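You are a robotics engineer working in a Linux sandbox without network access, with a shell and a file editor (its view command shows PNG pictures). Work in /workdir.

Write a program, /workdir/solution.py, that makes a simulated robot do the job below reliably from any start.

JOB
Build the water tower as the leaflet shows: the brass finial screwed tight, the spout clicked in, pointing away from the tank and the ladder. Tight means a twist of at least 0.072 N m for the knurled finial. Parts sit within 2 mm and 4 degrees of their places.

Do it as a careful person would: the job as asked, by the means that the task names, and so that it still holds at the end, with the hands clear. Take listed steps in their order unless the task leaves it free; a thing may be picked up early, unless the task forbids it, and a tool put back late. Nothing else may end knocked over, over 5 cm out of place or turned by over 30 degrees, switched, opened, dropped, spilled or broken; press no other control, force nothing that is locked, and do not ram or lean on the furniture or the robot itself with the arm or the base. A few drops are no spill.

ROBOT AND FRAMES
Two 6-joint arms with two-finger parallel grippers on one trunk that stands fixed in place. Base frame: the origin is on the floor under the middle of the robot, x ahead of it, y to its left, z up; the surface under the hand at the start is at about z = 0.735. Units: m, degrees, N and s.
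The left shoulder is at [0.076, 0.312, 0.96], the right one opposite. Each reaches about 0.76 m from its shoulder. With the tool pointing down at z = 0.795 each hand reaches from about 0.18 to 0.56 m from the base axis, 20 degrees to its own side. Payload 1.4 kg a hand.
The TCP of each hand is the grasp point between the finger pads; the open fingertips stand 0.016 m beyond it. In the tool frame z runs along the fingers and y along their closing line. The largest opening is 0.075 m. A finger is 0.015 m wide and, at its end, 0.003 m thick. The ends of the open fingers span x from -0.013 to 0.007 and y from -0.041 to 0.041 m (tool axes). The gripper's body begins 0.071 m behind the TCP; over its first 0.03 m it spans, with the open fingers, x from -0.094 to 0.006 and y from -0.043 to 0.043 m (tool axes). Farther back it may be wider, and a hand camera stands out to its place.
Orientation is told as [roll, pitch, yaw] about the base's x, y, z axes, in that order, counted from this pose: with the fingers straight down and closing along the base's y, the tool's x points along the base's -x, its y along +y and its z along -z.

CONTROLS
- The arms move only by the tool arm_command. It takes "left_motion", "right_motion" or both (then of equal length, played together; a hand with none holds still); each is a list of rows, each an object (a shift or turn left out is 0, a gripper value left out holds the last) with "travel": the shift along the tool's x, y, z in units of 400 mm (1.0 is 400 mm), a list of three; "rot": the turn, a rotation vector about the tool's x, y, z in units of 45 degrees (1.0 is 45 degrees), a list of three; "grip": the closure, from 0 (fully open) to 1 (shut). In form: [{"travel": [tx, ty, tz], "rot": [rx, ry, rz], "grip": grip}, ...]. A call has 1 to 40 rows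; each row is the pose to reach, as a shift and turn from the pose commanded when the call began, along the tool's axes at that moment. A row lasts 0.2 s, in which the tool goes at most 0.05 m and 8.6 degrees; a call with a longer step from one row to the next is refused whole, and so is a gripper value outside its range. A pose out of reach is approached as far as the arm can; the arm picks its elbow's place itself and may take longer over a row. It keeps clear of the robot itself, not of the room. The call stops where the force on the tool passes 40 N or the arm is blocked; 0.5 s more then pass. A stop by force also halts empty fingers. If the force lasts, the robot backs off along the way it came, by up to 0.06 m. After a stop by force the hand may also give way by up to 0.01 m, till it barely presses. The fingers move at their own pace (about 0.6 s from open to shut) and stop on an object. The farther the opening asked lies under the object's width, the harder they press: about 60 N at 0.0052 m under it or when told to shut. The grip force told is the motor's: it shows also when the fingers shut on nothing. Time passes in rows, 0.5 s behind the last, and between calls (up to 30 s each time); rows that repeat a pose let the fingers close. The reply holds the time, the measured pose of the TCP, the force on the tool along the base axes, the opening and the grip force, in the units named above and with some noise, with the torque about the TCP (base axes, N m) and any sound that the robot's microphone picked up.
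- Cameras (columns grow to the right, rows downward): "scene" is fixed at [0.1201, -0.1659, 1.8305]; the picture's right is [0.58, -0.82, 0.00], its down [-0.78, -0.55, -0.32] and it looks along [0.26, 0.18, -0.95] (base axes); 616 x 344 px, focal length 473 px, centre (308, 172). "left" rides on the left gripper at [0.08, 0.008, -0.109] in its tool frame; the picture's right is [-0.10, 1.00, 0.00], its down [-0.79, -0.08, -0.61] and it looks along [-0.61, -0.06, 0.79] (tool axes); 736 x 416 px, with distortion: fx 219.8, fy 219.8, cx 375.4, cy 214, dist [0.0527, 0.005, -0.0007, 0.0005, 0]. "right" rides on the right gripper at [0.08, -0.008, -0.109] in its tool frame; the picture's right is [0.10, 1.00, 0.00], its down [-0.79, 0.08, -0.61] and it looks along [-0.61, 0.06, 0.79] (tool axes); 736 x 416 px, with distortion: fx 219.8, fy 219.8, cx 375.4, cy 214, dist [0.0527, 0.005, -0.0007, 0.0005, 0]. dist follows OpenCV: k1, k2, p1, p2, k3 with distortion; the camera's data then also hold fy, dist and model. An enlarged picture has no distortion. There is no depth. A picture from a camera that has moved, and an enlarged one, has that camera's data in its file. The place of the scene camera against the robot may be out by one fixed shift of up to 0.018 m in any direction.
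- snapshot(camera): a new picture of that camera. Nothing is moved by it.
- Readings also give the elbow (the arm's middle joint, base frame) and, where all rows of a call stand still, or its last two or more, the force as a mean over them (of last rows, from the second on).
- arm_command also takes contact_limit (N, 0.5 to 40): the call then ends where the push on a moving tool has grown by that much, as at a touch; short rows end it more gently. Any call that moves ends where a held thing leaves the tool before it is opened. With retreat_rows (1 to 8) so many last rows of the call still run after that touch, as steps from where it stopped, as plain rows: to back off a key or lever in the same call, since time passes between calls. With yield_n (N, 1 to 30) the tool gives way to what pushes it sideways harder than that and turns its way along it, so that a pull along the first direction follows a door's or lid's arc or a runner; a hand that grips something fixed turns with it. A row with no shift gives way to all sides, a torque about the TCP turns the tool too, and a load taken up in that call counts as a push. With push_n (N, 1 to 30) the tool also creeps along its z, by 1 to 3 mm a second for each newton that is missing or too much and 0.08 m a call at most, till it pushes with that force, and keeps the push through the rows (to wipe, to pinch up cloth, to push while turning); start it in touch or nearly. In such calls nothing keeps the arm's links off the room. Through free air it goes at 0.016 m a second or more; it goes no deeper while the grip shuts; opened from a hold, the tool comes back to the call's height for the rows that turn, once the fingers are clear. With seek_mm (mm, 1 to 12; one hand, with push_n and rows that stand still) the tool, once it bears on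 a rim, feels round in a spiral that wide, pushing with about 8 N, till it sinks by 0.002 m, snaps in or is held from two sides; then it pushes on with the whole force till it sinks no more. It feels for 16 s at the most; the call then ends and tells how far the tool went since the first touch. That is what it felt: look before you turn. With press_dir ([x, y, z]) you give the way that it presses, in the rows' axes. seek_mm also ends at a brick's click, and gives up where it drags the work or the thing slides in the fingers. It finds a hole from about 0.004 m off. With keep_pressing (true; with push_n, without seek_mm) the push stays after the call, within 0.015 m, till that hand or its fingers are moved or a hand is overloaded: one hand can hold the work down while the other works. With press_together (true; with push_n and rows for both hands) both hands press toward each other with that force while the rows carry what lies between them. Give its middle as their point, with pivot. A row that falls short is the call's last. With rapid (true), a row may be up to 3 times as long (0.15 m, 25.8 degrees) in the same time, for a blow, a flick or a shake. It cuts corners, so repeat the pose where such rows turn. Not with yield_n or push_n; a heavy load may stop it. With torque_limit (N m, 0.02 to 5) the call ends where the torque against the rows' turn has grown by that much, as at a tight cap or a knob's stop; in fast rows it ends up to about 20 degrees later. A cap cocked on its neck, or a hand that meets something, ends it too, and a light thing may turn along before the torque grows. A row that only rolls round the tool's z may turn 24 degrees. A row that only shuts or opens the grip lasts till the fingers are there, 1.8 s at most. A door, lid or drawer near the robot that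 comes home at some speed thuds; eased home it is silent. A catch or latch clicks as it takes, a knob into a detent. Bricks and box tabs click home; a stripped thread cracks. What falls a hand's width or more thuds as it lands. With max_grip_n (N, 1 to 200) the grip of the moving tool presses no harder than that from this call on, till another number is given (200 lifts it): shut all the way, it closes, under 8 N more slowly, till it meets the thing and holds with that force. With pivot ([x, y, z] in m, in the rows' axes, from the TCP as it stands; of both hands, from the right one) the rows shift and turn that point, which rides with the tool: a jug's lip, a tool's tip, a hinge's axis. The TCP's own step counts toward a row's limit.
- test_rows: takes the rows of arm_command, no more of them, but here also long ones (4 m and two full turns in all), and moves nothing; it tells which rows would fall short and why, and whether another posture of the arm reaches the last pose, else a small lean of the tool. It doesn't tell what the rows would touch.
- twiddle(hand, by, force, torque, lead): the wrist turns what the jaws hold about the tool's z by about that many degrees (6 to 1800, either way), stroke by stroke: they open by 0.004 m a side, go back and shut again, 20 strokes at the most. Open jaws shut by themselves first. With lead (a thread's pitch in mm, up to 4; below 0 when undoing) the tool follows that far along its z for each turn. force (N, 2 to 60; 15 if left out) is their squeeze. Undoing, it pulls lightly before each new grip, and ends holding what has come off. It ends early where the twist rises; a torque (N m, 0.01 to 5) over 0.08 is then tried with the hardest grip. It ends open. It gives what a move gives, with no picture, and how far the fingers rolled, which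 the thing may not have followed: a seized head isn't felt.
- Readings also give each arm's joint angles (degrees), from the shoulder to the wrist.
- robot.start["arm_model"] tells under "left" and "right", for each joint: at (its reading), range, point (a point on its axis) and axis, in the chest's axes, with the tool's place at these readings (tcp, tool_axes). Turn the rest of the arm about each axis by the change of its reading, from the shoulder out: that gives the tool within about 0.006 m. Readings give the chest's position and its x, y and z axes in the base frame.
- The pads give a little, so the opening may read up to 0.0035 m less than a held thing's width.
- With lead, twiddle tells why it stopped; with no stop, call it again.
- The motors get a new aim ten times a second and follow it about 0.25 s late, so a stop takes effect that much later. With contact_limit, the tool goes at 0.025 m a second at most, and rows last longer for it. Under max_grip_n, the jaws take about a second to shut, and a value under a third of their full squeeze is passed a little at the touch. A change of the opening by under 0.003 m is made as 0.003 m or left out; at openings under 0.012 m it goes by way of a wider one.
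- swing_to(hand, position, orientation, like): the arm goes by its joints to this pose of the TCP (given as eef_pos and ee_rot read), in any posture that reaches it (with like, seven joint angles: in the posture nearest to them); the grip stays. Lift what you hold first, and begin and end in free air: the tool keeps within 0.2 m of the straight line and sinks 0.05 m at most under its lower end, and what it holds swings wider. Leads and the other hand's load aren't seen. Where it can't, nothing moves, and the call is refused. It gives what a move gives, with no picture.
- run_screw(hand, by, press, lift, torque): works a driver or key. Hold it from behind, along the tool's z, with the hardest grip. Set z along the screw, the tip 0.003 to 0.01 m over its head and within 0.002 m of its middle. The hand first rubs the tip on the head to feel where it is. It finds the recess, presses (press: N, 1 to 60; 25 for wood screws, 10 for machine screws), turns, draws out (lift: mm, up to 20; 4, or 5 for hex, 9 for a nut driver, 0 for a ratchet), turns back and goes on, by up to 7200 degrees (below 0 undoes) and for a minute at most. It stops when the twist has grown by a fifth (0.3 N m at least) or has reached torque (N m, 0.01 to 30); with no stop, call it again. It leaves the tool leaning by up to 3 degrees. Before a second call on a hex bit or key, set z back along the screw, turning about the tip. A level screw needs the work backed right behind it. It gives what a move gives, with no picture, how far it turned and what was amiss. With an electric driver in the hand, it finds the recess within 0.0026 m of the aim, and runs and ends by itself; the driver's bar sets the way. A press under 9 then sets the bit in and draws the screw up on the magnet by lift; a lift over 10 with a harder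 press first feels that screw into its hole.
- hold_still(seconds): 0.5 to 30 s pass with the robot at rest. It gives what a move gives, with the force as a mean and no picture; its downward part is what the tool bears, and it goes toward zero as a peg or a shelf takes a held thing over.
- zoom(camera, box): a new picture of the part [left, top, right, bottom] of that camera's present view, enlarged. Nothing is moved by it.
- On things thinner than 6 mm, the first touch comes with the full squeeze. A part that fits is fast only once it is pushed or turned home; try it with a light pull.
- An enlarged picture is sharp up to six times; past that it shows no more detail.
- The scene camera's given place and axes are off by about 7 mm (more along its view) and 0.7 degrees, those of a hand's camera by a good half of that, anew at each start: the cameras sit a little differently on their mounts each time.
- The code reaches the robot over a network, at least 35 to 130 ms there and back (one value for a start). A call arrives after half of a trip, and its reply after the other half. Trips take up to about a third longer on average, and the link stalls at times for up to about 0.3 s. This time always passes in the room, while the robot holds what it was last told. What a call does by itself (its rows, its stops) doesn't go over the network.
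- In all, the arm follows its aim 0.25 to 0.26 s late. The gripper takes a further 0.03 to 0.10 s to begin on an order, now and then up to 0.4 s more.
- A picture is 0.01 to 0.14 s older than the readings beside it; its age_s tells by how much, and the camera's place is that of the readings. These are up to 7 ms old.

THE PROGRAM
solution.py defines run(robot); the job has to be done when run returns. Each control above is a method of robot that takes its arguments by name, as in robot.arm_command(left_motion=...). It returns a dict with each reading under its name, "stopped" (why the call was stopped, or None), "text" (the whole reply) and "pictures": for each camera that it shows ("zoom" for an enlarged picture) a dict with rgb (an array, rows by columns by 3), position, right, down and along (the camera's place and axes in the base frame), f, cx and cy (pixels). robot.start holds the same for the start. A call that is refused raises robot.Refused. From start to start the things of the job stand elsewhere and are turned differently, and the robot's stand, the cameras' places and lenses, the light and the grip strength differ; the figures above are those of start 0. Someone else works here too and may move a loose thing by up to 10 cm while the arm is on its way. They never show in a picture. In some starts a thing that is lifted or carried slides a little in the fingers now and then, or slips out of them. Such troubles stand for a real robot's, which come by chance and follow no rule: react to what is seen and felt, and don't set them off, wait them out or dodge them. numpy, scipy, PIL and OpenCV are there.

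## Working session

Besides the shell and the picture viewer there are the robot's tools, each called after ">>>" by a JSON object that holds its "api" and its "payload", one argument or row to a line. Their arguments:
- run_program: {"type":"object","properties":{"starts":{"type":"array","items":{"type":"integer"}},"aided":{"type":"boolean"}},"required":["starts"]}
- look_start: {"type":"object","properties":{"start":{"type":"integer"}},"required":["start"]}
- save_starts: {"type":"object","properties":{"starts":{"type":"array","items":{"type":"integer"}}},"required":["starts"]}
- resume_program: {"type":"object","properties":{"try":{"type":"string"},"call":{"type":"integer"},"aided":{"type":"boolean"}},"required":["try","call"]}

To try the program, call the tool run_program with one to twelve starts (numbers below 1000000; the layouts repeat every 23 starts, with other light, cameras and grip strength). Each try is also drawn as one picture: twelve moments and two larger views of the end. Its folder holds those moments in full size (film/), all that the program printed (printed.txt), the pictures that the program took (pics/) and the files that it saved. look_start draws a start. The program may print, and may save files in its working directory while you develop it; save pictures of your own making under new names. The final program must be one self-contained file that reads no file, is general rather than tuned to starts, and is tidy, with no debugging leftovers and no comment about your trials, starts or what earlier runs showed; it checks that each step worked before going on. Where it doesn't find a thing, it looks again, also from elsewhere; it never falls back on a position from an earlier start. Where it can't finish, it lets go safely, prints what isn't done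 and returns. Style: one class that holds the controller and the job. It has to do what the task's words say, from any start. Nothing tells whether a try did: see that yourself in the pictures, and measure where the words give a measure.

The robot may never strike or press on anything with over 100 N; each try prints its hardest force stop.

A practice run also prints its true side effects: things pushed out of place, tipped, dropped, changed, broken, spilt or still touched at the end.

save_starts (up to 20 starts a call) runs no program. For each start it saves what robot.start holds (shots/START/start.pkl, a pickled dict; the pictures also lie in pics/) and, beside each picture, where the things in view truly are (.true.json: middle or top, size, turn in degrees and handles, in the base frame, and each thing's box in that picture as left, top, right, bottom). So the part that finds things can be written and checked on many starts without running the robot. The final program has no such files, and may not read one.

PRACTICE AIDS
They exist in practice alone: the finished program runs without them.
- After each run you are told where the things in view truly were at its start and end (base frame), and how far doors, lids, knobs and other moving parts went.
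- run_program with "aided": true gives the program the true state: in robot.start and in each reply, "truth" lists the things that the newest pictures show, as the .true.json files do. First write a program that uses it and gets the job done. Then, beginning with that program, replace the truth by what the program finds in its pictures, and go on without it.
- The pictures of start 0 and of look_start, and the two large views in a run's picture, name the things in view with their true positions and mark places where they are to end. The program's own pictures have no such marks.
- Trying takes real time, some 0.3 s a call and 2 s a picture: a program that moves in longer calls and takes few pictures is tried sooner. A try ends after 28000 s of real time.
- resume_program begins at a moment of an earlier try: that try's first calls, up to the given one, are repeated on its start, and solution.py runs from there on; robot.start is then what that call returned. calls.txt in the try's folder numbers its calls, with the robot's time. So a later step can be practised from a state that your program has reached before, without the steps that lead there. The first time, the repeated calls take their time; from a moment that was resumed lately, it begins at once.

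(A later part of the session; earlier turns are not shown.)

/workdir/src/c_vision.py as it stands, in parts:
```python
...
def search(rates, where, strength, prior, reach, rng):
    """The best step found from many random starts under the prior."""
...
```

```bash
cd /workdir && awk -F'[][]' '$2>=595 && $2<=650' runs/024_start16/log.txt | cut -c1-200
```

```text
[595]   fit register 0.82/299 [-0.1  0.3 -0.  -0.   0.   0. ] sd [0.7 0.5 0.2 0.1 0.1 0.2]
[595]   fit measure 0.72/152 [ 0.4  0.2  0.  -0.1  0.1 -0. ] sd [0.1 0.2 0.  0.  0.1 0. ]
[596] trim r n1 lag [ 2.  -0.2  1.7  0.2 -0.2  0.1] F [-4.4 -2.3 -0.8] w56.4 part (-0.8,0.9,148.6;t0.2,y-45.8)
[597] lower r n1 lag [ 1.9 -0.3  2.5  0.2 -0.3  0.1] F [ 0.4 -1.   1.4] w56.4 part (-0.9,0.8,147.2;t0.1,y-45.8)
[598] lower r n2 lag [ 1.8 -0.4  3.1  0.1 -0.2  0.1] F [-0.2 -0.4  1.5] w56.4 part (-1.1,0.6,143.3;t0.3,y-45.9)
[599] lower r n2 lag [ 2.1 -0.5  6.4  0.2 -0.5  0.1] F [ 2.5  2.4 12.2] w56.4 part (-0.8,0.5,142.2;t0.3,y-45.9)
[599] SETBACK roof the roof does not slide down the rod ['advance', 'put', 'set_down', 'enter', 'slide_down']
[600] recover r n3 lag [ 0.9  0.1  0.1  0.  -0.2 -0. ] F [ 3.9  2.7 -0.1] w56.4 part (0.2,0.5,145.3;t0.4,y-45.9)
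[601] set_jaws l n1 lag [-0.3  0.8 -0.7 -0.1  0.2  0. ] F [-1.5  0.4  1.2] w74.9 tcp [-85.7 138.3 202.2]
[602] travel l n7 lag [-0.1  0.5  0.2 -0.1 -0.2 -0.3] F [-1.2  1.3  0. ] w74.9 tcp [-85.9 133.9 204.5]
[603]   fit look 0.71/446 [-1.4 -1.5  0.3  0.1 -0.   0.2] sd [0.6 0.5 0.5 0.1 0.1 0.1]
[604]   fit register 0.82/450 [-0.4  1.2 -0.3 -0.2 -0.1 -0.2] sd [0.5 0.5 0.3 0.1 0.1 0.1]
[605] lower r n2 lag [ 0.8  0.4 -1.1  0.1 -0.3  0.1] F [ 1.4  0.3 -1.1] w56.4 part (-0.0,0.7,147.2;t0.5,y-45.8)
[606]   fit register 0.74/351 [-0.2  0.1  0.5 -0.  -0.2 -0. ] sd [0.2 0.1 0.2 0.1 0.1 0.1]
[606]   fit check_hold 0.93/211 [-0.3 -0.1 -0.1  0.1 -0.1 -0.1] sd [0.2 0.1 0.3 0.2 0.2 0.3]
[607]   fit register 0.79/302 [ 0.5 -2.1  0.6  0.3  0.2  0.2] sd [0.6 0.5 0.2 0.1 0.1 0.2]
[607]   fit measure 0.72/156 [ 0.3  0.1  0.  -0.   0.  -0. ] sd [0.1 0.2 0.  0.  0.1 0. ]
[608] trim r n1 lag [ 1.8  0.2  1.4 -0.1 -0.3 -0.1] F [-5.7 -4.1 -1.7] w56.4 part (1.0,-0.2,150.6;t0.1,y-46.0)
[609] trim r n1 lag [ 1.6 -0.4  1.8 -0.2 -0.3 -0.2] F [1.5 2.2 0.4] w56.4 part (0.0,-0.8,149.4;t0.2,y-46.0)
[610] trim r n1 lag [ 1.8 -0.8  1.6 -0.2 -0.3 -0.4] F [2.3 2.3 1.1] w56.4 part (0.2,-0.9,148.5;t0.1,y-46.0)
[611] trim r n1 lag [ 2.  -0.9  1.4 -0.2 -0.2 -0.3] F [1.6 1.7 0.5] w56.4 part (0.2,-0.4,148.2;t0.1,y-45.7)
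[612] lower r n2 lag [ 2.  -1.4  0.5 -0.2 -0.3 -0.3] F [ 0.1  0.1 -0.6] w56.4 part (0.2,-1.1,144.3;t0.1,y-45.7)
[613] lower r n2 lag [ 1.9 -1.2  3.1 -0.2 -0.4 -0.3] F [4.6 2.1 6.2] w56.4 part (0.0,-0.9,142.4;t0.1,y-45.7)
[614] lower r n2 lag [ 1.6 -1.2  6.9 -0.1 -0.5 -0.3] F [ 2.2  1.3 11.8] w56.4 part (-0.2,-0.9,141.7;t0.3,y-45.7)
[615] lower r n5 lag [ 2.4 -0.4  1.7  0.  -0.5 -0.3] F [ 0.1 -0.5 -0.7] w56.4 part (0.5,-0.2,150.4;t0.3,y-45.7)
[616]   fit register 0.74/354 [ 0.6 -0.7 -0.2  0.1  0.2 -0.1] sd [0.2 0.1 0.2 0.1 0.1 0.1]
[616]   fit check_hold 0.92/211 [-0.2 -0.  -0.   0.  -0.  -0. ] sd [0.2 0.1 0.3 0.2 0.2 0.3]
[617]   fit register 0.80/299 [ 0.4 -0.2 -0.   0.1  0.  -0. ] sd [0.6 0.5 0.2 0.1 0.1 0.2]
[617]   fit measure 0.72/153 [ 0.3  0.1  0.2 -0.1  0.1 -0. ] sd [0.1 0.2 0.  0.  0.1 0. ]
[618] trim r n1 lag [ 1.9 -0.   2.3 -0.  -0.7 -0.3] F [0.1 0.4 1. ] w56.4 part (-0.5,0.4,149.6;t0.2,y-45.6)
[619] trim r n1 lag [ 1.6 -0.6  1.  -0.1 -0.8 -0.3] F [3.1 2.4 1.4] w56.4 part (-0.5,-0.5,147.7;t0.2,y-45.6)
[620] trim r n1 lag [ 2.3 -0.5  2.  -0.  -0.8 -0.3] F [-3.9 -1.9 -1.3] w56.4 part (0.5,-0.2,149.3;t0.1,y-45.7)
[621] trim r n1 lag [ 2.5 -0.4  2.3  0.  -0.8 -0.4] F [-1.8 -2.   0. ] w56.4 part (0.4,-0.0,149.2;t0.1,y-45.7)
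[622] lower r n1 lag [ 1.8 -0.3  2.7 -0.  -0.7 -0.4] F [2.1 0.7 1.2] w56.4 part (-0.4,-0.0,147.0;t0.1,y-45.7)
[623] lower r n2 lag [ 1.4 -0.5  3.1 -0.1 -0.8 -0.4] F [4.1 2.1 6.3] w56.4 part (-0.8,-0.3,142.9;t0.1,y-45.7)
[624] lower r n2 lag [ 1.6 -1.   6.7 -0.1 -0.8 -0.4] F [ 2.5  2.1 11.5] w56.4 part (-0.7,-0.8,142.0;t0.1,y-45.7)
[625] lower r n5 lag [ 2.  -0.7  0.1 -0.  -0.7 -0.4] F [-0.9 -0.8 -1.6] w56.4 part (-0.3,-0.6,149.2;t0.1,y-45.7)
[626]   fit register 0.72/349 [ 0.6 -0.5 -0.1  0.1  0.  -0.1] sd [0.2 0.1 0.2 0.1 0.1 0.1]
[626]   fit check_hold 0.94/211 [-0.2 -0.1 -0.2  0.1 -0.1 -0. ] sd [0.2 0.1 0.3 0.2 0.2 0.3]
[627]   fit register 0.79/300 [ 0.2  0.1 -0.1 -0.1  0.   0. ] sd [0.6 0.5 0.2 0.1 0.1 0.2]
[627]   fit measure 0.75/150 [ 0.5  0.2  0.7 -0.1  0.1  0. ] sd [0.1 0.2 0.  0.  0.1 0. ]
[628] trim r n1 lag [ 2.  -0.2  1.9 -0.1 -0.7 -0.4] F [3.  1.6 1.9] w56.4 part (-0.1,0.5,150.8;t0.0,y-45.6)
[629] trim r n1 lag [ 1.  -0.2  2.  -0.1 -0.7 -0.4] F [0.3 0.2 1. ] w56.4 part (-1.1,0.1,149.7;t0.1,y-45.6)
[630] trim r n1 lag [ 0.5 -0.1  2.4 -0.2 -0.6 -0.4] F [-1.8 -0.7  0.5] w56.4 part (-1.0,0.1,149.7;t0.1,y-45.6)
[631] trim r n1 lag [ 1.1 -0.2  2.5 -0.2 -0.6 -0.5] F [-1.2  0.6  0.7] w56.4 part (0.2,-0.2,149.3;t0.1,y-45.7)
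[632] lower r n1 lag [ 1.1 -0.2  3.2 -0.2 -0.6 -0.5] F [-0.3 -0.7  1.2] w56.4 part (0.1,-0.3,147.7;t0.1,y-45.7)
[633] lower r n2 lag [ 0.7 -0.   2.7 -0.3 -0.5 -0.5] F [0.1 0.7 1.2] w56.4 part (-0.4,-0.1,142.7;t0.2,y-45.7)
[634] lower r n2 lag [ 1.5  0.   2.7 -0.3 -0.5 -0.5] F [-0.4 -1.   1.1] w56.4 part (0.4,-0.2,138.2;t0.2,y-45.7)
[635] lower r n1 lag [ 1.3 -0.7  2.4 -0.3 -0.5 -0.6] F [0.3 0.4 1.2] w56.4 part (0.1,-1.0,136.4;t0.2,y-45.8)
[636] lower r n5 lag [ 1.4 -0.1  2.2 -0.3 -0.5 -0.5] F [1.8 0.6 0.7] w56.4 part (0.3,-0.5,129.7;t0.2,y-45.7)
[637] set_jaws r n1 lag [ 0.6 -0.   1.  -0.1 -0.3 -0.2] F [2.  0.5 0.2] w66.3 tcp [ -2.7  -1.5 146. ]
[638] release r n4 lag [ 1.2  1.  -1.2  0.3 -0.1  0. ] F [ 0.5 -0.1 -2.1] w66.3 tcp [ -1.9  -1.4 160.9]
[639] release r n4 lag [ 0.7  0.3 -1.1  0.3 -0.1  0. ] F [ 0.5  1.  -0.5] w66.3 tcp [ -4.6  -3.3 190.9]
[640]   fit register 0.77/356 [-0.1 -0.4  0.3  0.1 -0.2 -0.1] sd [0.2 0.2 0.2 0.1 0.1 0.1]
[641]   fit register 0.83/295 [-0.5  1.1 -0.9 -0.3 -0.1  0.1] sd [0.5 0.4 0.5 0.1 0.1 0.1]
[641]   fit refit 0.85/459 [-0.4 -0.3  0.1 -0.2  0.   1.3] sd [0.1 0.  0.1 0.2 0.1 1.1]
[641] PLAN finial right take az97/t-1 (-14.5,-162.0,8.7;t90.5,y96.8) w15 0.6s
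[642] travel l n23 lag [ 2.2 -1.3 -0.1 -0.  -0.3 -0.5] F [ 0.3 -0.8 -0.1] w74.9 tcp [-160.7  530.5  253.6]
[643] set_jaws r n1 lag [ 0.6  0.2 -0.1  0.2  0.   0. ] F [2.9 1.5 1.3] w35.4 tcp [ -4.6  -3.  191.6]
[644] travel r n18 lag [ 0.3  0.8  0.9  0.2 -0.1 -0.4] F [-1.4  0.1  0.3] w35.4 tcp [ -14.7 -157.1   65.3]
[646]   fit look 0.77/114 [-0.1  0.3 -1.2 -0.  -0.3  0. ] sd [0.5 0.6 0.5 0.1 0.1 0.1]
[646]   fit refit 0.83/180 [-3.5 -1.1  0.8 -0.1  0.1  0.2] sd [0.1 0.2 0.4 0.2 0.7 0.1]
[647] trim r n3 lag [ 0.4 -0.1  0.1  0.1 -0.2 -0.3] F [-2.9 -0.7  0.2] w35.4 tcp [ -18.  -159.7   60.1]
[648] pick r n4 lag [ 1.4  0.4  1.2 -0.1 -0.1 -0.1] F [ 0.5 -0.5  1.8] w35.4 tcp [ -17.1 -158.9   35.2]
[649] pick r n4 lag [ 1.3  0.2  0.9 -0.1 -0.1 -0.1] F [ 0.7 -0.1  0.9] w35.4 tcp [ -17.2 -159.    20.9]
[650]   fit look 0.00/0 [0. 0. 0. 0. 0. 0.] sd [0.9 0.9 0.9 0.2 0.2 0.2]
[650]   fit refit 0.85/179 [ 0.6 -0.2  0.3 -0.2  0.  -0.2] sd [0.  0.2 0.3 0.2 0.3 0.1]
```

```bash
cd /workdir && ls runs | tr '\n' ' '; echo; grep -l "left the tool" runs/*/printed.txt runs/*/calls.txt 2>/dev/null; grep -h "left the tool\|thud" runs/*/printed.txt | cut -c1-220 | head -20; grep -c "" runs/024_start*/calls.txt; ls runs/024_start11/states runs/024_start22/states runs/024_start16/states | tr '\n' ' '
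```

```text
003_start2 004_start2 005_start0 006_start0 007_start0 008_start0 008_start3 009_start0 009_start3 009_start5 010_start0 010_start3 011_start3 012_start3 013_start0 013_start3 013_start5 013_start8 014_start0 014_start3 014_start5 014_start8 015_start8 016_start8 017_start8 018_start8 019_start8 020_start12 020_start2 020_start3 020_start5 021_start5 022_start5 023_start12 024_start0 024_start11 024_start16 024_start22 024_start3 024_start9 
runs/015_start8/printed.txt
runs/023_start12/printed.txt
   SOUND 597 heard: thud
RuntimeError: the right hand was stopped: stopped in row 17 (right hand): the held thing left the tool; the commanded pose is now the measured one
[1181] spout Setback: the left hand was stopped: stopped in row 4 (left hand): the held thing left the tool; the commanded pose is now the measured one
runs/024_start0/calls.txt:1011
runs/024_start11/calls.txt:940
runs/024_start16/calls.txt:990
runs/024_start22/calls.txt:822
runs/024_start3/calls.txt:1127
runs/024_start9/calls.txt:922
runs/024_start11/states: 0058_shaft.pkl 0071_shaft.pkl 0125_leg.pkl 0140_leg.pkl 0170_leg.pkl 0184_leg.pkl 0302_leg.pkl 0315_leg.pkl 0328_leg.pkl 0471_leg.pkl 0577_leg.pkl 0696_leg.pkl 0810_leg.pkl 0825_leg.pkl 0839_leg.pkl 0940_end.pkl  runs/024_start16/states: 0044_shaft.pkl 0061_shaft.pkl 0122_leg.pkl 0136_leg.pkl 0176_leg.pkl 0190_leg.pkl 0220_leg.pkl 0235_leg.pkl 0292_leg.pkl 0306_leg.pkl 0335_leg.pkl 0351_leg.pkl 0365_leg.pkl 0396_deck.pkl 0413_deck.pkl 0453_tank.pkl 0467_tank.pkl 0504_roof.pkl 0518_roof.pkl 0600_roof.pkl 0641_finial.pkl 0655_finial.pkl 0689_finial.pkl 0783_finial.pkl 0818_ladder.pkl 0831_ladder.pkl 0866_spout.pkl 0880_spout.pkl 0892_spout.pkl 0906_spout.pkl 0930_spout.pkl 0944_spout.pkl 0988_built.pkl 0990_end.pkl  runs/024_start22/states: 0060_shaft.pkl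 0073_shaft.pkl 0141_leg.pkl 0155_leg.pkl 0182_leg.pkl 0197_leg.pkl 0217_leg.pkl 0230_leg.pkl 0255_leg.pkl 0270_leg.pkl 0299_leg.pkl 0313_leg.pkl 0380_deck.pkl 0398_deck.pkl 0446_tank.pkl 0461_tank.pkl 0509_roof.pkl 0524_roof.pkl 0552_finial.pkl 0566_finial.pkl 0591_finial.pkl 0734_ladder.pkl 0750_ladder.pkl 0753_ladder.pkl 0769_ladder.pkl 0774_ladder.pkl 0788_ladder.pkl 0822_end.pkl 0822_spout.pkl 
```

```bash
cd /workdir && awk -F'[][]' '$2>=215 && $2<=262' runs/024_start11/log.txt | cut -c1-190; cat t40.py; cat t36.py | head -30
```

```text
[215] trim r n1 lag [ 0.8 -0.4  1.4 -0.3 -0.4 -0.2] F [ 0.  -0.4  0.9] w7.6 part (20.8,-23.1,19.6;t0.1,y89.9)
[216] bear r n27 lag [ 2.2  2.8  6.8  1.8 -0.6  0.1] F [ 4.3 -2.4  4.6] w7.6 part (21.5,-21.0,13.2;t1.1,y89.9)
[217] lower r n4 lag [-0.2  0.6 -1.3  0.4 -0.2 -0.2] F [ 2.9  0.2 -2.3] w7.6 part (18.8,-24.1,17.7;t0.4,y89.6)
[218]   fit register 0.95/394 [ 0.3 -0.1  1.   0.1 -0.1 -0. ] sd [0.1 0.2 0.1 0.1 0.1 0.1]
[218]   fit check_hold 0.85/123 [ 0.   0.1 -0.1  0.6  0.1 -0.1] sd [0.1 0.4 0.1 0.6 0.1 0.3]
[219]   fit register 0.91/450 [ 0.1  0.2 -0.  -0.  -0.  -0. ] sd [0.3 0.2 0.2 0.  0.1 0.1]
[219]   fit measure 0.72/140 [ 0.  -0.2  0.2 -0.5  0.   0. ] sd [0.2 0.1 0.1 0.3 0.  0. ]
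[220] trim r n2 lag [ 0.7  0.7  0.8  0.2 -0.3 -0.1] F [-4.6 -0.4  0.6] w7.6 part (21.7,-23.0,20.8;t0.2,y90.1)
[221] trim r n1 lag [ 0.3  0.5  0.3  0.2 -0.3 -0. ] F [ 3.4 -0.3  0.8] w7.6 part (20.8,-23.1,19.1;t0.1,y90.1)
[222]   fit register 0.96/399 [ 0.1 -0.3 -0.6  0.   0.1  0.1] sd [0.1 0.2 0.1 0.1 0.1 0.1]
[222]   fit check_hold 0.79/121 [-0.   0.3  0.1 -1.1  0.   0.1] sd [0.1 0.3 0.1 0.7 0.1 0.3]
[223]   fit register 0.90/450 [-0.  -0.1 -0.1  0.   0.  -0. ] sd [0.3 0.2 0.2 0.  0.1 0.1]
[223]   fit measure 0.74/141 [-0.1 -0.4 -0.2  1.   0.   0. ] sd [0.2 0.1 0.1 0.3 0.  0. ]
[224] trim r n1 lag [-0.4  0.4  0.6 -0.  -0.3 -0. ] F [ 2.7 -0.8 -0.4] w7.6 part (20.2,-23.1,19.4;t0.2,y90.0)
[225] trim r n1 lag [ 0.5  0.7  0.8  0.1 -0.4 -0. ] F [ 4.6  0.3 -1.5] w7.6 part (21.7,-22.6,19.2;t0.1,y90.0)
[226] trim r n1 lag [ 0.5  0.7  0.5  0.2 -0.4 -0.1] F [ 1.8 -0.4 -0.5] w7.6 part (21.3,-22.7,18.8;t0.1,y89.9)
[227] bear r n28 lag [ 2.8  3.2  5.2  1.  -1.1  0.2] F [-4.6  0.1  3.9] w7.6 part (22.4,-21.2,11.4;t0.7,y90.1)
[228] lower r n4 lag [-0.3  1.9 -0.5  0.6 -0.2  0.3] F [ 2.1 -1.8 -1.6] w7.6 part (18.6,-22.7,18.5;t0.4,y90.2)
[229]   fit register 0.11/404 [-2.2 -0.6  1.4 -0.1 -0.2  0.1] sd [0.1 0.2 0.1 0.1 0.1 0.1]
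[229]   fit check_hold 0.75/119 [ 0.2  0.6  1.8 -1.3  0.1 -0. ] sd [0.1 0.3 0.1 0.7 0.1 0.3]
[230]   fit register 0.24/450 [-0.7  0.8  2.7 -0.3 -0.  -0.4] sd [0.3 0.2 0.2 0.  0.1 0.1]
[230]   fit measure 0.74/137 [-0.2 -0.1 -0.4 -0.2 -0.   0. ] sd [0.8 0.2 0.4 0.3 0.  0. ]
[231] trim r n1 lag [-1.4  0.3 -1.4 -0.2  0.  -0.1] F [-0.1 -0.9 -0.7] w7.6 part (19.5,-25.1,18.1;t1.0,y89.6)
[232] trim r n1 lag [-1.1  0.4 -1.  -0.4 -0.  -0.3] F [-1.9  0.2 -0.4] w7.6 part (20.9,-23.6,19.1;t0.5,y89.7)
[233]   fit register 0.38/387 [-1.1  0.1  2.5  0.5  1.8 -0.2] sd [0.1 0.2 0.1 0.1 0.1 0.1]
[233]   fit check_hold 0.77/118 [-0.   0.2 -0.1  1.   0.1  0. ] sd [0.1 0.3 0.1 0.7 0.1 0.3]
[234]   fit register 0.31/450 [-3.3 -3.8 -0.3 -1.   0.2  1.8] sd [0.4 0.2 0.2 0.  0.1 0.1]
[234]   fit measure 0.52/130 [ 0.2  2.   0.5 -1.9  0.  -0. ] sd [0.7 0.1 0.4 0.2 0.  0. ]
[235] trim r n1 lag [ 1.2  0.5  1.3 -0.4 -0.3 -0.4] F [-1.4  0.   1.8] w7.6 part (23.4,-22.6,21.3;t0.3,y89.9)
[236] trim r n1 lag [ 1.5 -0.1  1.6 -0.1 -0.5 -0.2] F [-1.9  0.1  1.4] w7.6 part (22.1,-23.1,20.0;t0.3,y90.2)
[237] trim r n1 lag [ 1.3 -0.1  1.7 -0.  -0.4 -0. ] F [ 0.  -0.3  0.4] w7.6 part (21.2,-22.9,19.6;t0.2,y90.2)
[238] bear r n29 lag [ 1.9  3.5  7.7  1.9 -0.2 -0.3] F [ 3.9 -2.5  7.9] w7.6 part (21.2,-20.2,14.0;t1.3,y89.4)
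[239] lower r n4 lag [ 0.4  1.1 -0.4  0.7  0.  -0.2] F [ 2.5 -0.4 -1.9] w7.6 part (19.3,-23.4,18.6;t0.5,y89.7)
[240]   fit register 0.33/373 [-2.4  2.7  1.9 -0.6  2.6 -1.5] sd [0.1 0.2 0.1 0.1 0.1 0.1]
[240]   fit check_hold 0.71/121 [ 0.  -0.4 -0.   0.7  0.  -0. ] sd [0.1 0.3 0.1 0.7 0.1 0.3]
[241]   fit register 0.27/450 [ 0.5 -2.6  0.  -0.3 -0.   0.7] sd [0.3 0.2 0.2 0.  0.1 0.1]
[241]   fit measure 0.81/136 [-0.4 -0.8 -0.2 -0.3  0.   0. ] sd [0.8 0.2 0.4 0.3 0.  0. ]
[242] trim r n1 lag [-0.6  0.6 -1.1  0.5 -0.  -0.2] F [-0.2 -0.4 -0.9] w7.6 part (19.8,-23.7,18.2;t0.1,y90.0)
[243] trim r n1 lag [-0.2  1.2 -0.1  0.5 -0.2  0. ] F [-1.6 -0.5 -0.8] w7.6 part (21.1,-22.6,19.7;t0.2,y90.2)
[244] trim r n1 lag [-0.1  1.4  0.3  0.4 -0.3  0.1] F [-1.   0.2 -1.1] w7.6 part (21.2,-22.6,19.7;t0.2,y90.2)
[245] trim r n1 lag [ 0.7  1.2  1.1  0.4 -0.5  0.1] F [ 1.2 -0.2 -0.5] w7.6 part (21.9,-22.9,20.0;t0.2,y90.1)
[246]   fit register 0.22/420 [-1.4 -1.6 -0.5  1.   0.5  0.2] sd [0.1 0.2 0.1 0.  0.1 0.1]
[246]   fit check_hold 0.79/118 [ 0.  -0.2  0.3 -1.7 -0.   0.1] sd [0.1 0.3 0.1 0.7 0.1 0.3]
[247]   fit register 0.49/450 [-3.1 -4.3  0.5 -0.4  2.7  2. ] sd [0.4 0.2 0.2 0.  0.1 0.1]
[247]   fit measure 0.61/132 [0.2 0.1 0.6 1.9 0.  0. ] sd [0.8 0.2 0.4 0.3 0.  0. ]
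[248] trim r n1 lag [ 1.   1.   1.6  0.4 -0.2  0.2] F [-5.1 -0.2  1.6] w7.6 part (21.3,-23.1,19.8;t0.2,y90.1)
[249] trim r n1 lag [-1.   0.4 -1.4  0.5  0.2 -0.1] F [ 4.5  0.  -1.5] w7.6 part (18.9,-23.5,16.3;t0.5,y89.7)
[250] trim r n1 lag [-0.4  1.2 -1.2  0.6  0.1 -0.1] F [-3.7 -0.1  0.2] w7.6 part (20.9,-22.2,18.1;t0.1,y89.8)
[251] trim r n1 lag [-0.4  1.  -0.8  0.6  0.1 -0.3] F [-0.4 -0.6 -1.5] w7.6 part (20.9,-22.7,19.0;t0.1,y89.8)
[252] bear r n28 lag [ 1.9  4.2  7.7  2.  -0.8  0.2] F [-5.  -0.2  5.2] w7.6 part (21.4,-19.4,14.0;t1.4,y90.0)
[253] lower r n4 lag [-0.3  1.4 -0.6  0.7 -0.2 -0.1] F [ 1.1 -0.6 -1.3] w7.6 part (18.8,-23.1,18.3;t0.3,y89.8)
[254]   fit register 0.30/380 [-3.   0.6  2.3 -0.2  2.2 -1.4] sd [0.1 0.2 0.1 0.1 0.1 0.1]
[254]   fit check_hold 0.76/120 [-0.   0.4 -0.2  0.4  0.   0.1] sd [0.1 0.3 0.1 0.7 0.1 0.3]
[255]   fit register 0.32/450 [-2.4 -3.4 -1.3  0.1 -0.7  0.6] sd [0.3 0.2 0.2 0.  0.1 0.1]
[255]   fit measure 0.67/135 [-0.2 -0.7 -0.3 -0.6  0.   0. ] sd [0.7 0.2 0.4 0.3 0.  0. ]
[256] trim r n1 lag [-0.6  0.8  0.3  0.5 -0.2 -0.3] F [ 4.1  0.3 -0.9] w7.6 part (20.4,-23.8,19.7;t0.2,y89.8)
[257] trim r n1 lag [ 1.3  0.3  1.8  0.4 -0.4 -0.1] F [-5.5 -0.4  0.1] w7.6 part (22.8,-23.6,20.7;t0.2,y90.1)
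[258] trim r n1 lag [ 0.3  0.2  0.7  0.2 -0.2  0. ] F [ 5.  -0.6 -0.9] w7.6 part (20.6,-23.4,18.7;t0.2,y90.2)
[259]   fit register 0.21/384 [-1.6 -1.2  0.1  0.   0.5  0.3] sd [0.1 0.2 0.1 0.  0.1 0.1]
[259]   fit check_hold 0.68/120 [ 0.   0.1 -0.1  0.8  0.1  0. ] sd [0.1 0.3 0.1 0.7 0.1 0.3]
[260]   fit register 0.32/450 [-2.6 -3.5 -1.3  0.  -0.8  0.7] sd [0.3 0.2 0.3 0.  0.1 0.1]
[260]   fit measure 0.63/134 [ 0.  -0.3  0.3 -0.5 -0.   0. ] sd [0.8 0.2 0.4 0.3 0.  0. ]
[261] bear r n28 lag [ 2.4  2.3  7.3  2.1 -0.5  0.2] F [ 5.5 -3.3  5.5] w7.6 part (21.7,-21.2,13.7;t1.5,y89.9)
[262] lower r n4 lag [ 0.2  1.9 -1.5  0.9 -0.2  0.2] F [ 1.7  0.1 -1.6] w7.6 part (19.2,-22.5,17.5;t0.4,y90.1)
from t20 import *
b=load('runs/024_start22/states/0822_spout.pkl'); p=b.named('spout')
print(ps(p.pose), p.pose.round(3)); g,_=at_rest(p.kind,p.pose); print(ps(g))
tp=make(22).named('spout').pose if False else None
import offline
tp=offline.make(22).named('spout').pose; print('true',ps(tp),tp.round(3))
for q in (g,tp):
    p.pose=q
    try: t=time.time(); h,st,T,w=b.plan(p); print(h.name,desc(T),w,time.time()-t)
    except RuntimeError as e: print(e,time.time()-t)
from t20 import *
def segd(a,b,c,d):
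    s=np.linspace(0,1,25)[:,None]; P=a+s*(b-a); Q=c+s*(d-c); return np.linalg.norm(P[:,None]-Q,axis=2).min()
for run,n in (('3',671),('9',107),('9',829),('11',301),('16',334)):
    f=[f for f in sorted(glob.glob(f'runs/024_start{run}/states/*.pkl')) if int(os.path.basename(f)[:4])>=n][0]
    b=load(f); ch=[]
    for h in b.hands.values():
        T,P,A=forward(h.links,h.q); T=T[0]; P=P[0]
        w=carry(T@inv(h.links.home),h.links.wrist)
        ch.append(dict(up=(P[1],P[2]),fore=(P[2],P[3]),wr=(P[3],w),hand=(w,carry(T,[-0.045,0,-0.07])),fing=(carry(T,[-0.045,0,-0.07]),T[:3,3]),cam=(carry(T,[0,0,-0.13]),carry(T,[0.08,0,-0.12]))))
    d=sorted((round(segd(*ch[0][i],*ch[1][j])*1000),i,j) for i in ch[0] for j in ch[1])
    r,l=b.hands.values()
    print(f,d[:4], 'model',[round(wall_clearance(hand_solid(x.width),b.tool(x)[None],b.arm_space(y,y.q)).min()*1000) for x,y in((r,l),(l,r))])
```

```bash
cd /workdir && cat > t41.py <<'E'
import re,glob
import numpy as np
rows=[]
for f in sorted(glob.glob('runs/02[0-4]*/log.txt')):
    L=[l for l in open(f) if '  fit' not in l]
    kind=None
    for i,l in enumerate(L):
        m=re.search(r'PLAN (\w+)',l)
        if m: kind=m.group(1)
        m=re.match(r'\[(\d+)\] bear \w n(\d+) .*part \(([-\d.]+),([-\d.]+),([-\d.]+);t([\d.]+)',l)
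        if m and int(m.group(2))>12:
            nxt=L[i+1].split()[1] if i+1<len(L) else ''
            rows.append((kind,f.split('/')[1],int(m.group(1)),float(m.group(5)),nxt))
for k in ('shaft','leg','ladder','spout'):
    print(k,'ok',sorted(r[3] for r in rows if r[0]==k and r[4]!='lower' and not(r[1]=='024_start11' and r[2]>228)))
    print(k,'retry',sorted(r[3] for r in rows if r[0]==k and r[4]=='lower' and not(r[1]=='024_start11' and r[2]>228)))
E
python3 t41.py
```

```text
shaft ok [7.1, 7.2, 8.5, 8.8, 9.2, 9.2, 9.5, 9.6, 9.8, 12.2]
shaft retry [11.1, 11.5, 11.6, 11.7, 11.7, 11.8, 11.8, 12.0, 12.0, 12.0, 12.0, 12.1, 12.1, 12.3, 12.4, 12.4, 12.5, 12.9, 14.4, 15.1, 15.1, 15.5, 15.9, 24.5]
leg ok [6.9, 7.0, 7.5, 7.5, 7.6, 7.8, 8.0, 8.0, 8.0, 8.2, 8.2, 8.2, 8.2, 8.2, 8.3, 8.3, 8.3, 8.3, 8.3, 8.3, 8.6, 8.6, 8.7, 8.7, 8.8, 9.0, 9.3, 9.4, 9.5, 16.4]
leg retry [11.4, 12.1, 12.1, 12.2, 12.5, 12.5, 12.7, 12.7, 12.8, 12.8, 12.8, 12.9, 13.1, 13.2, 13.2, 13.2, 13.2, 14.0, 14.3]
ladder ok [7.1, 7.6, 7.6, 8.2, 8.3, 8.4, 8.5]
ladder retry [12.0, 12.5, 12.7, 12.9, 13.0, 13.1, 13.4, 13.5]
spout ok [0.2, 0.4, 0.6, 0.8, 71.6, 73.7, 74.4, 74.4, 75.1]
spout retry [70.8, 73.0, 73.1, 74.3, 78.0, 78.0]
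```

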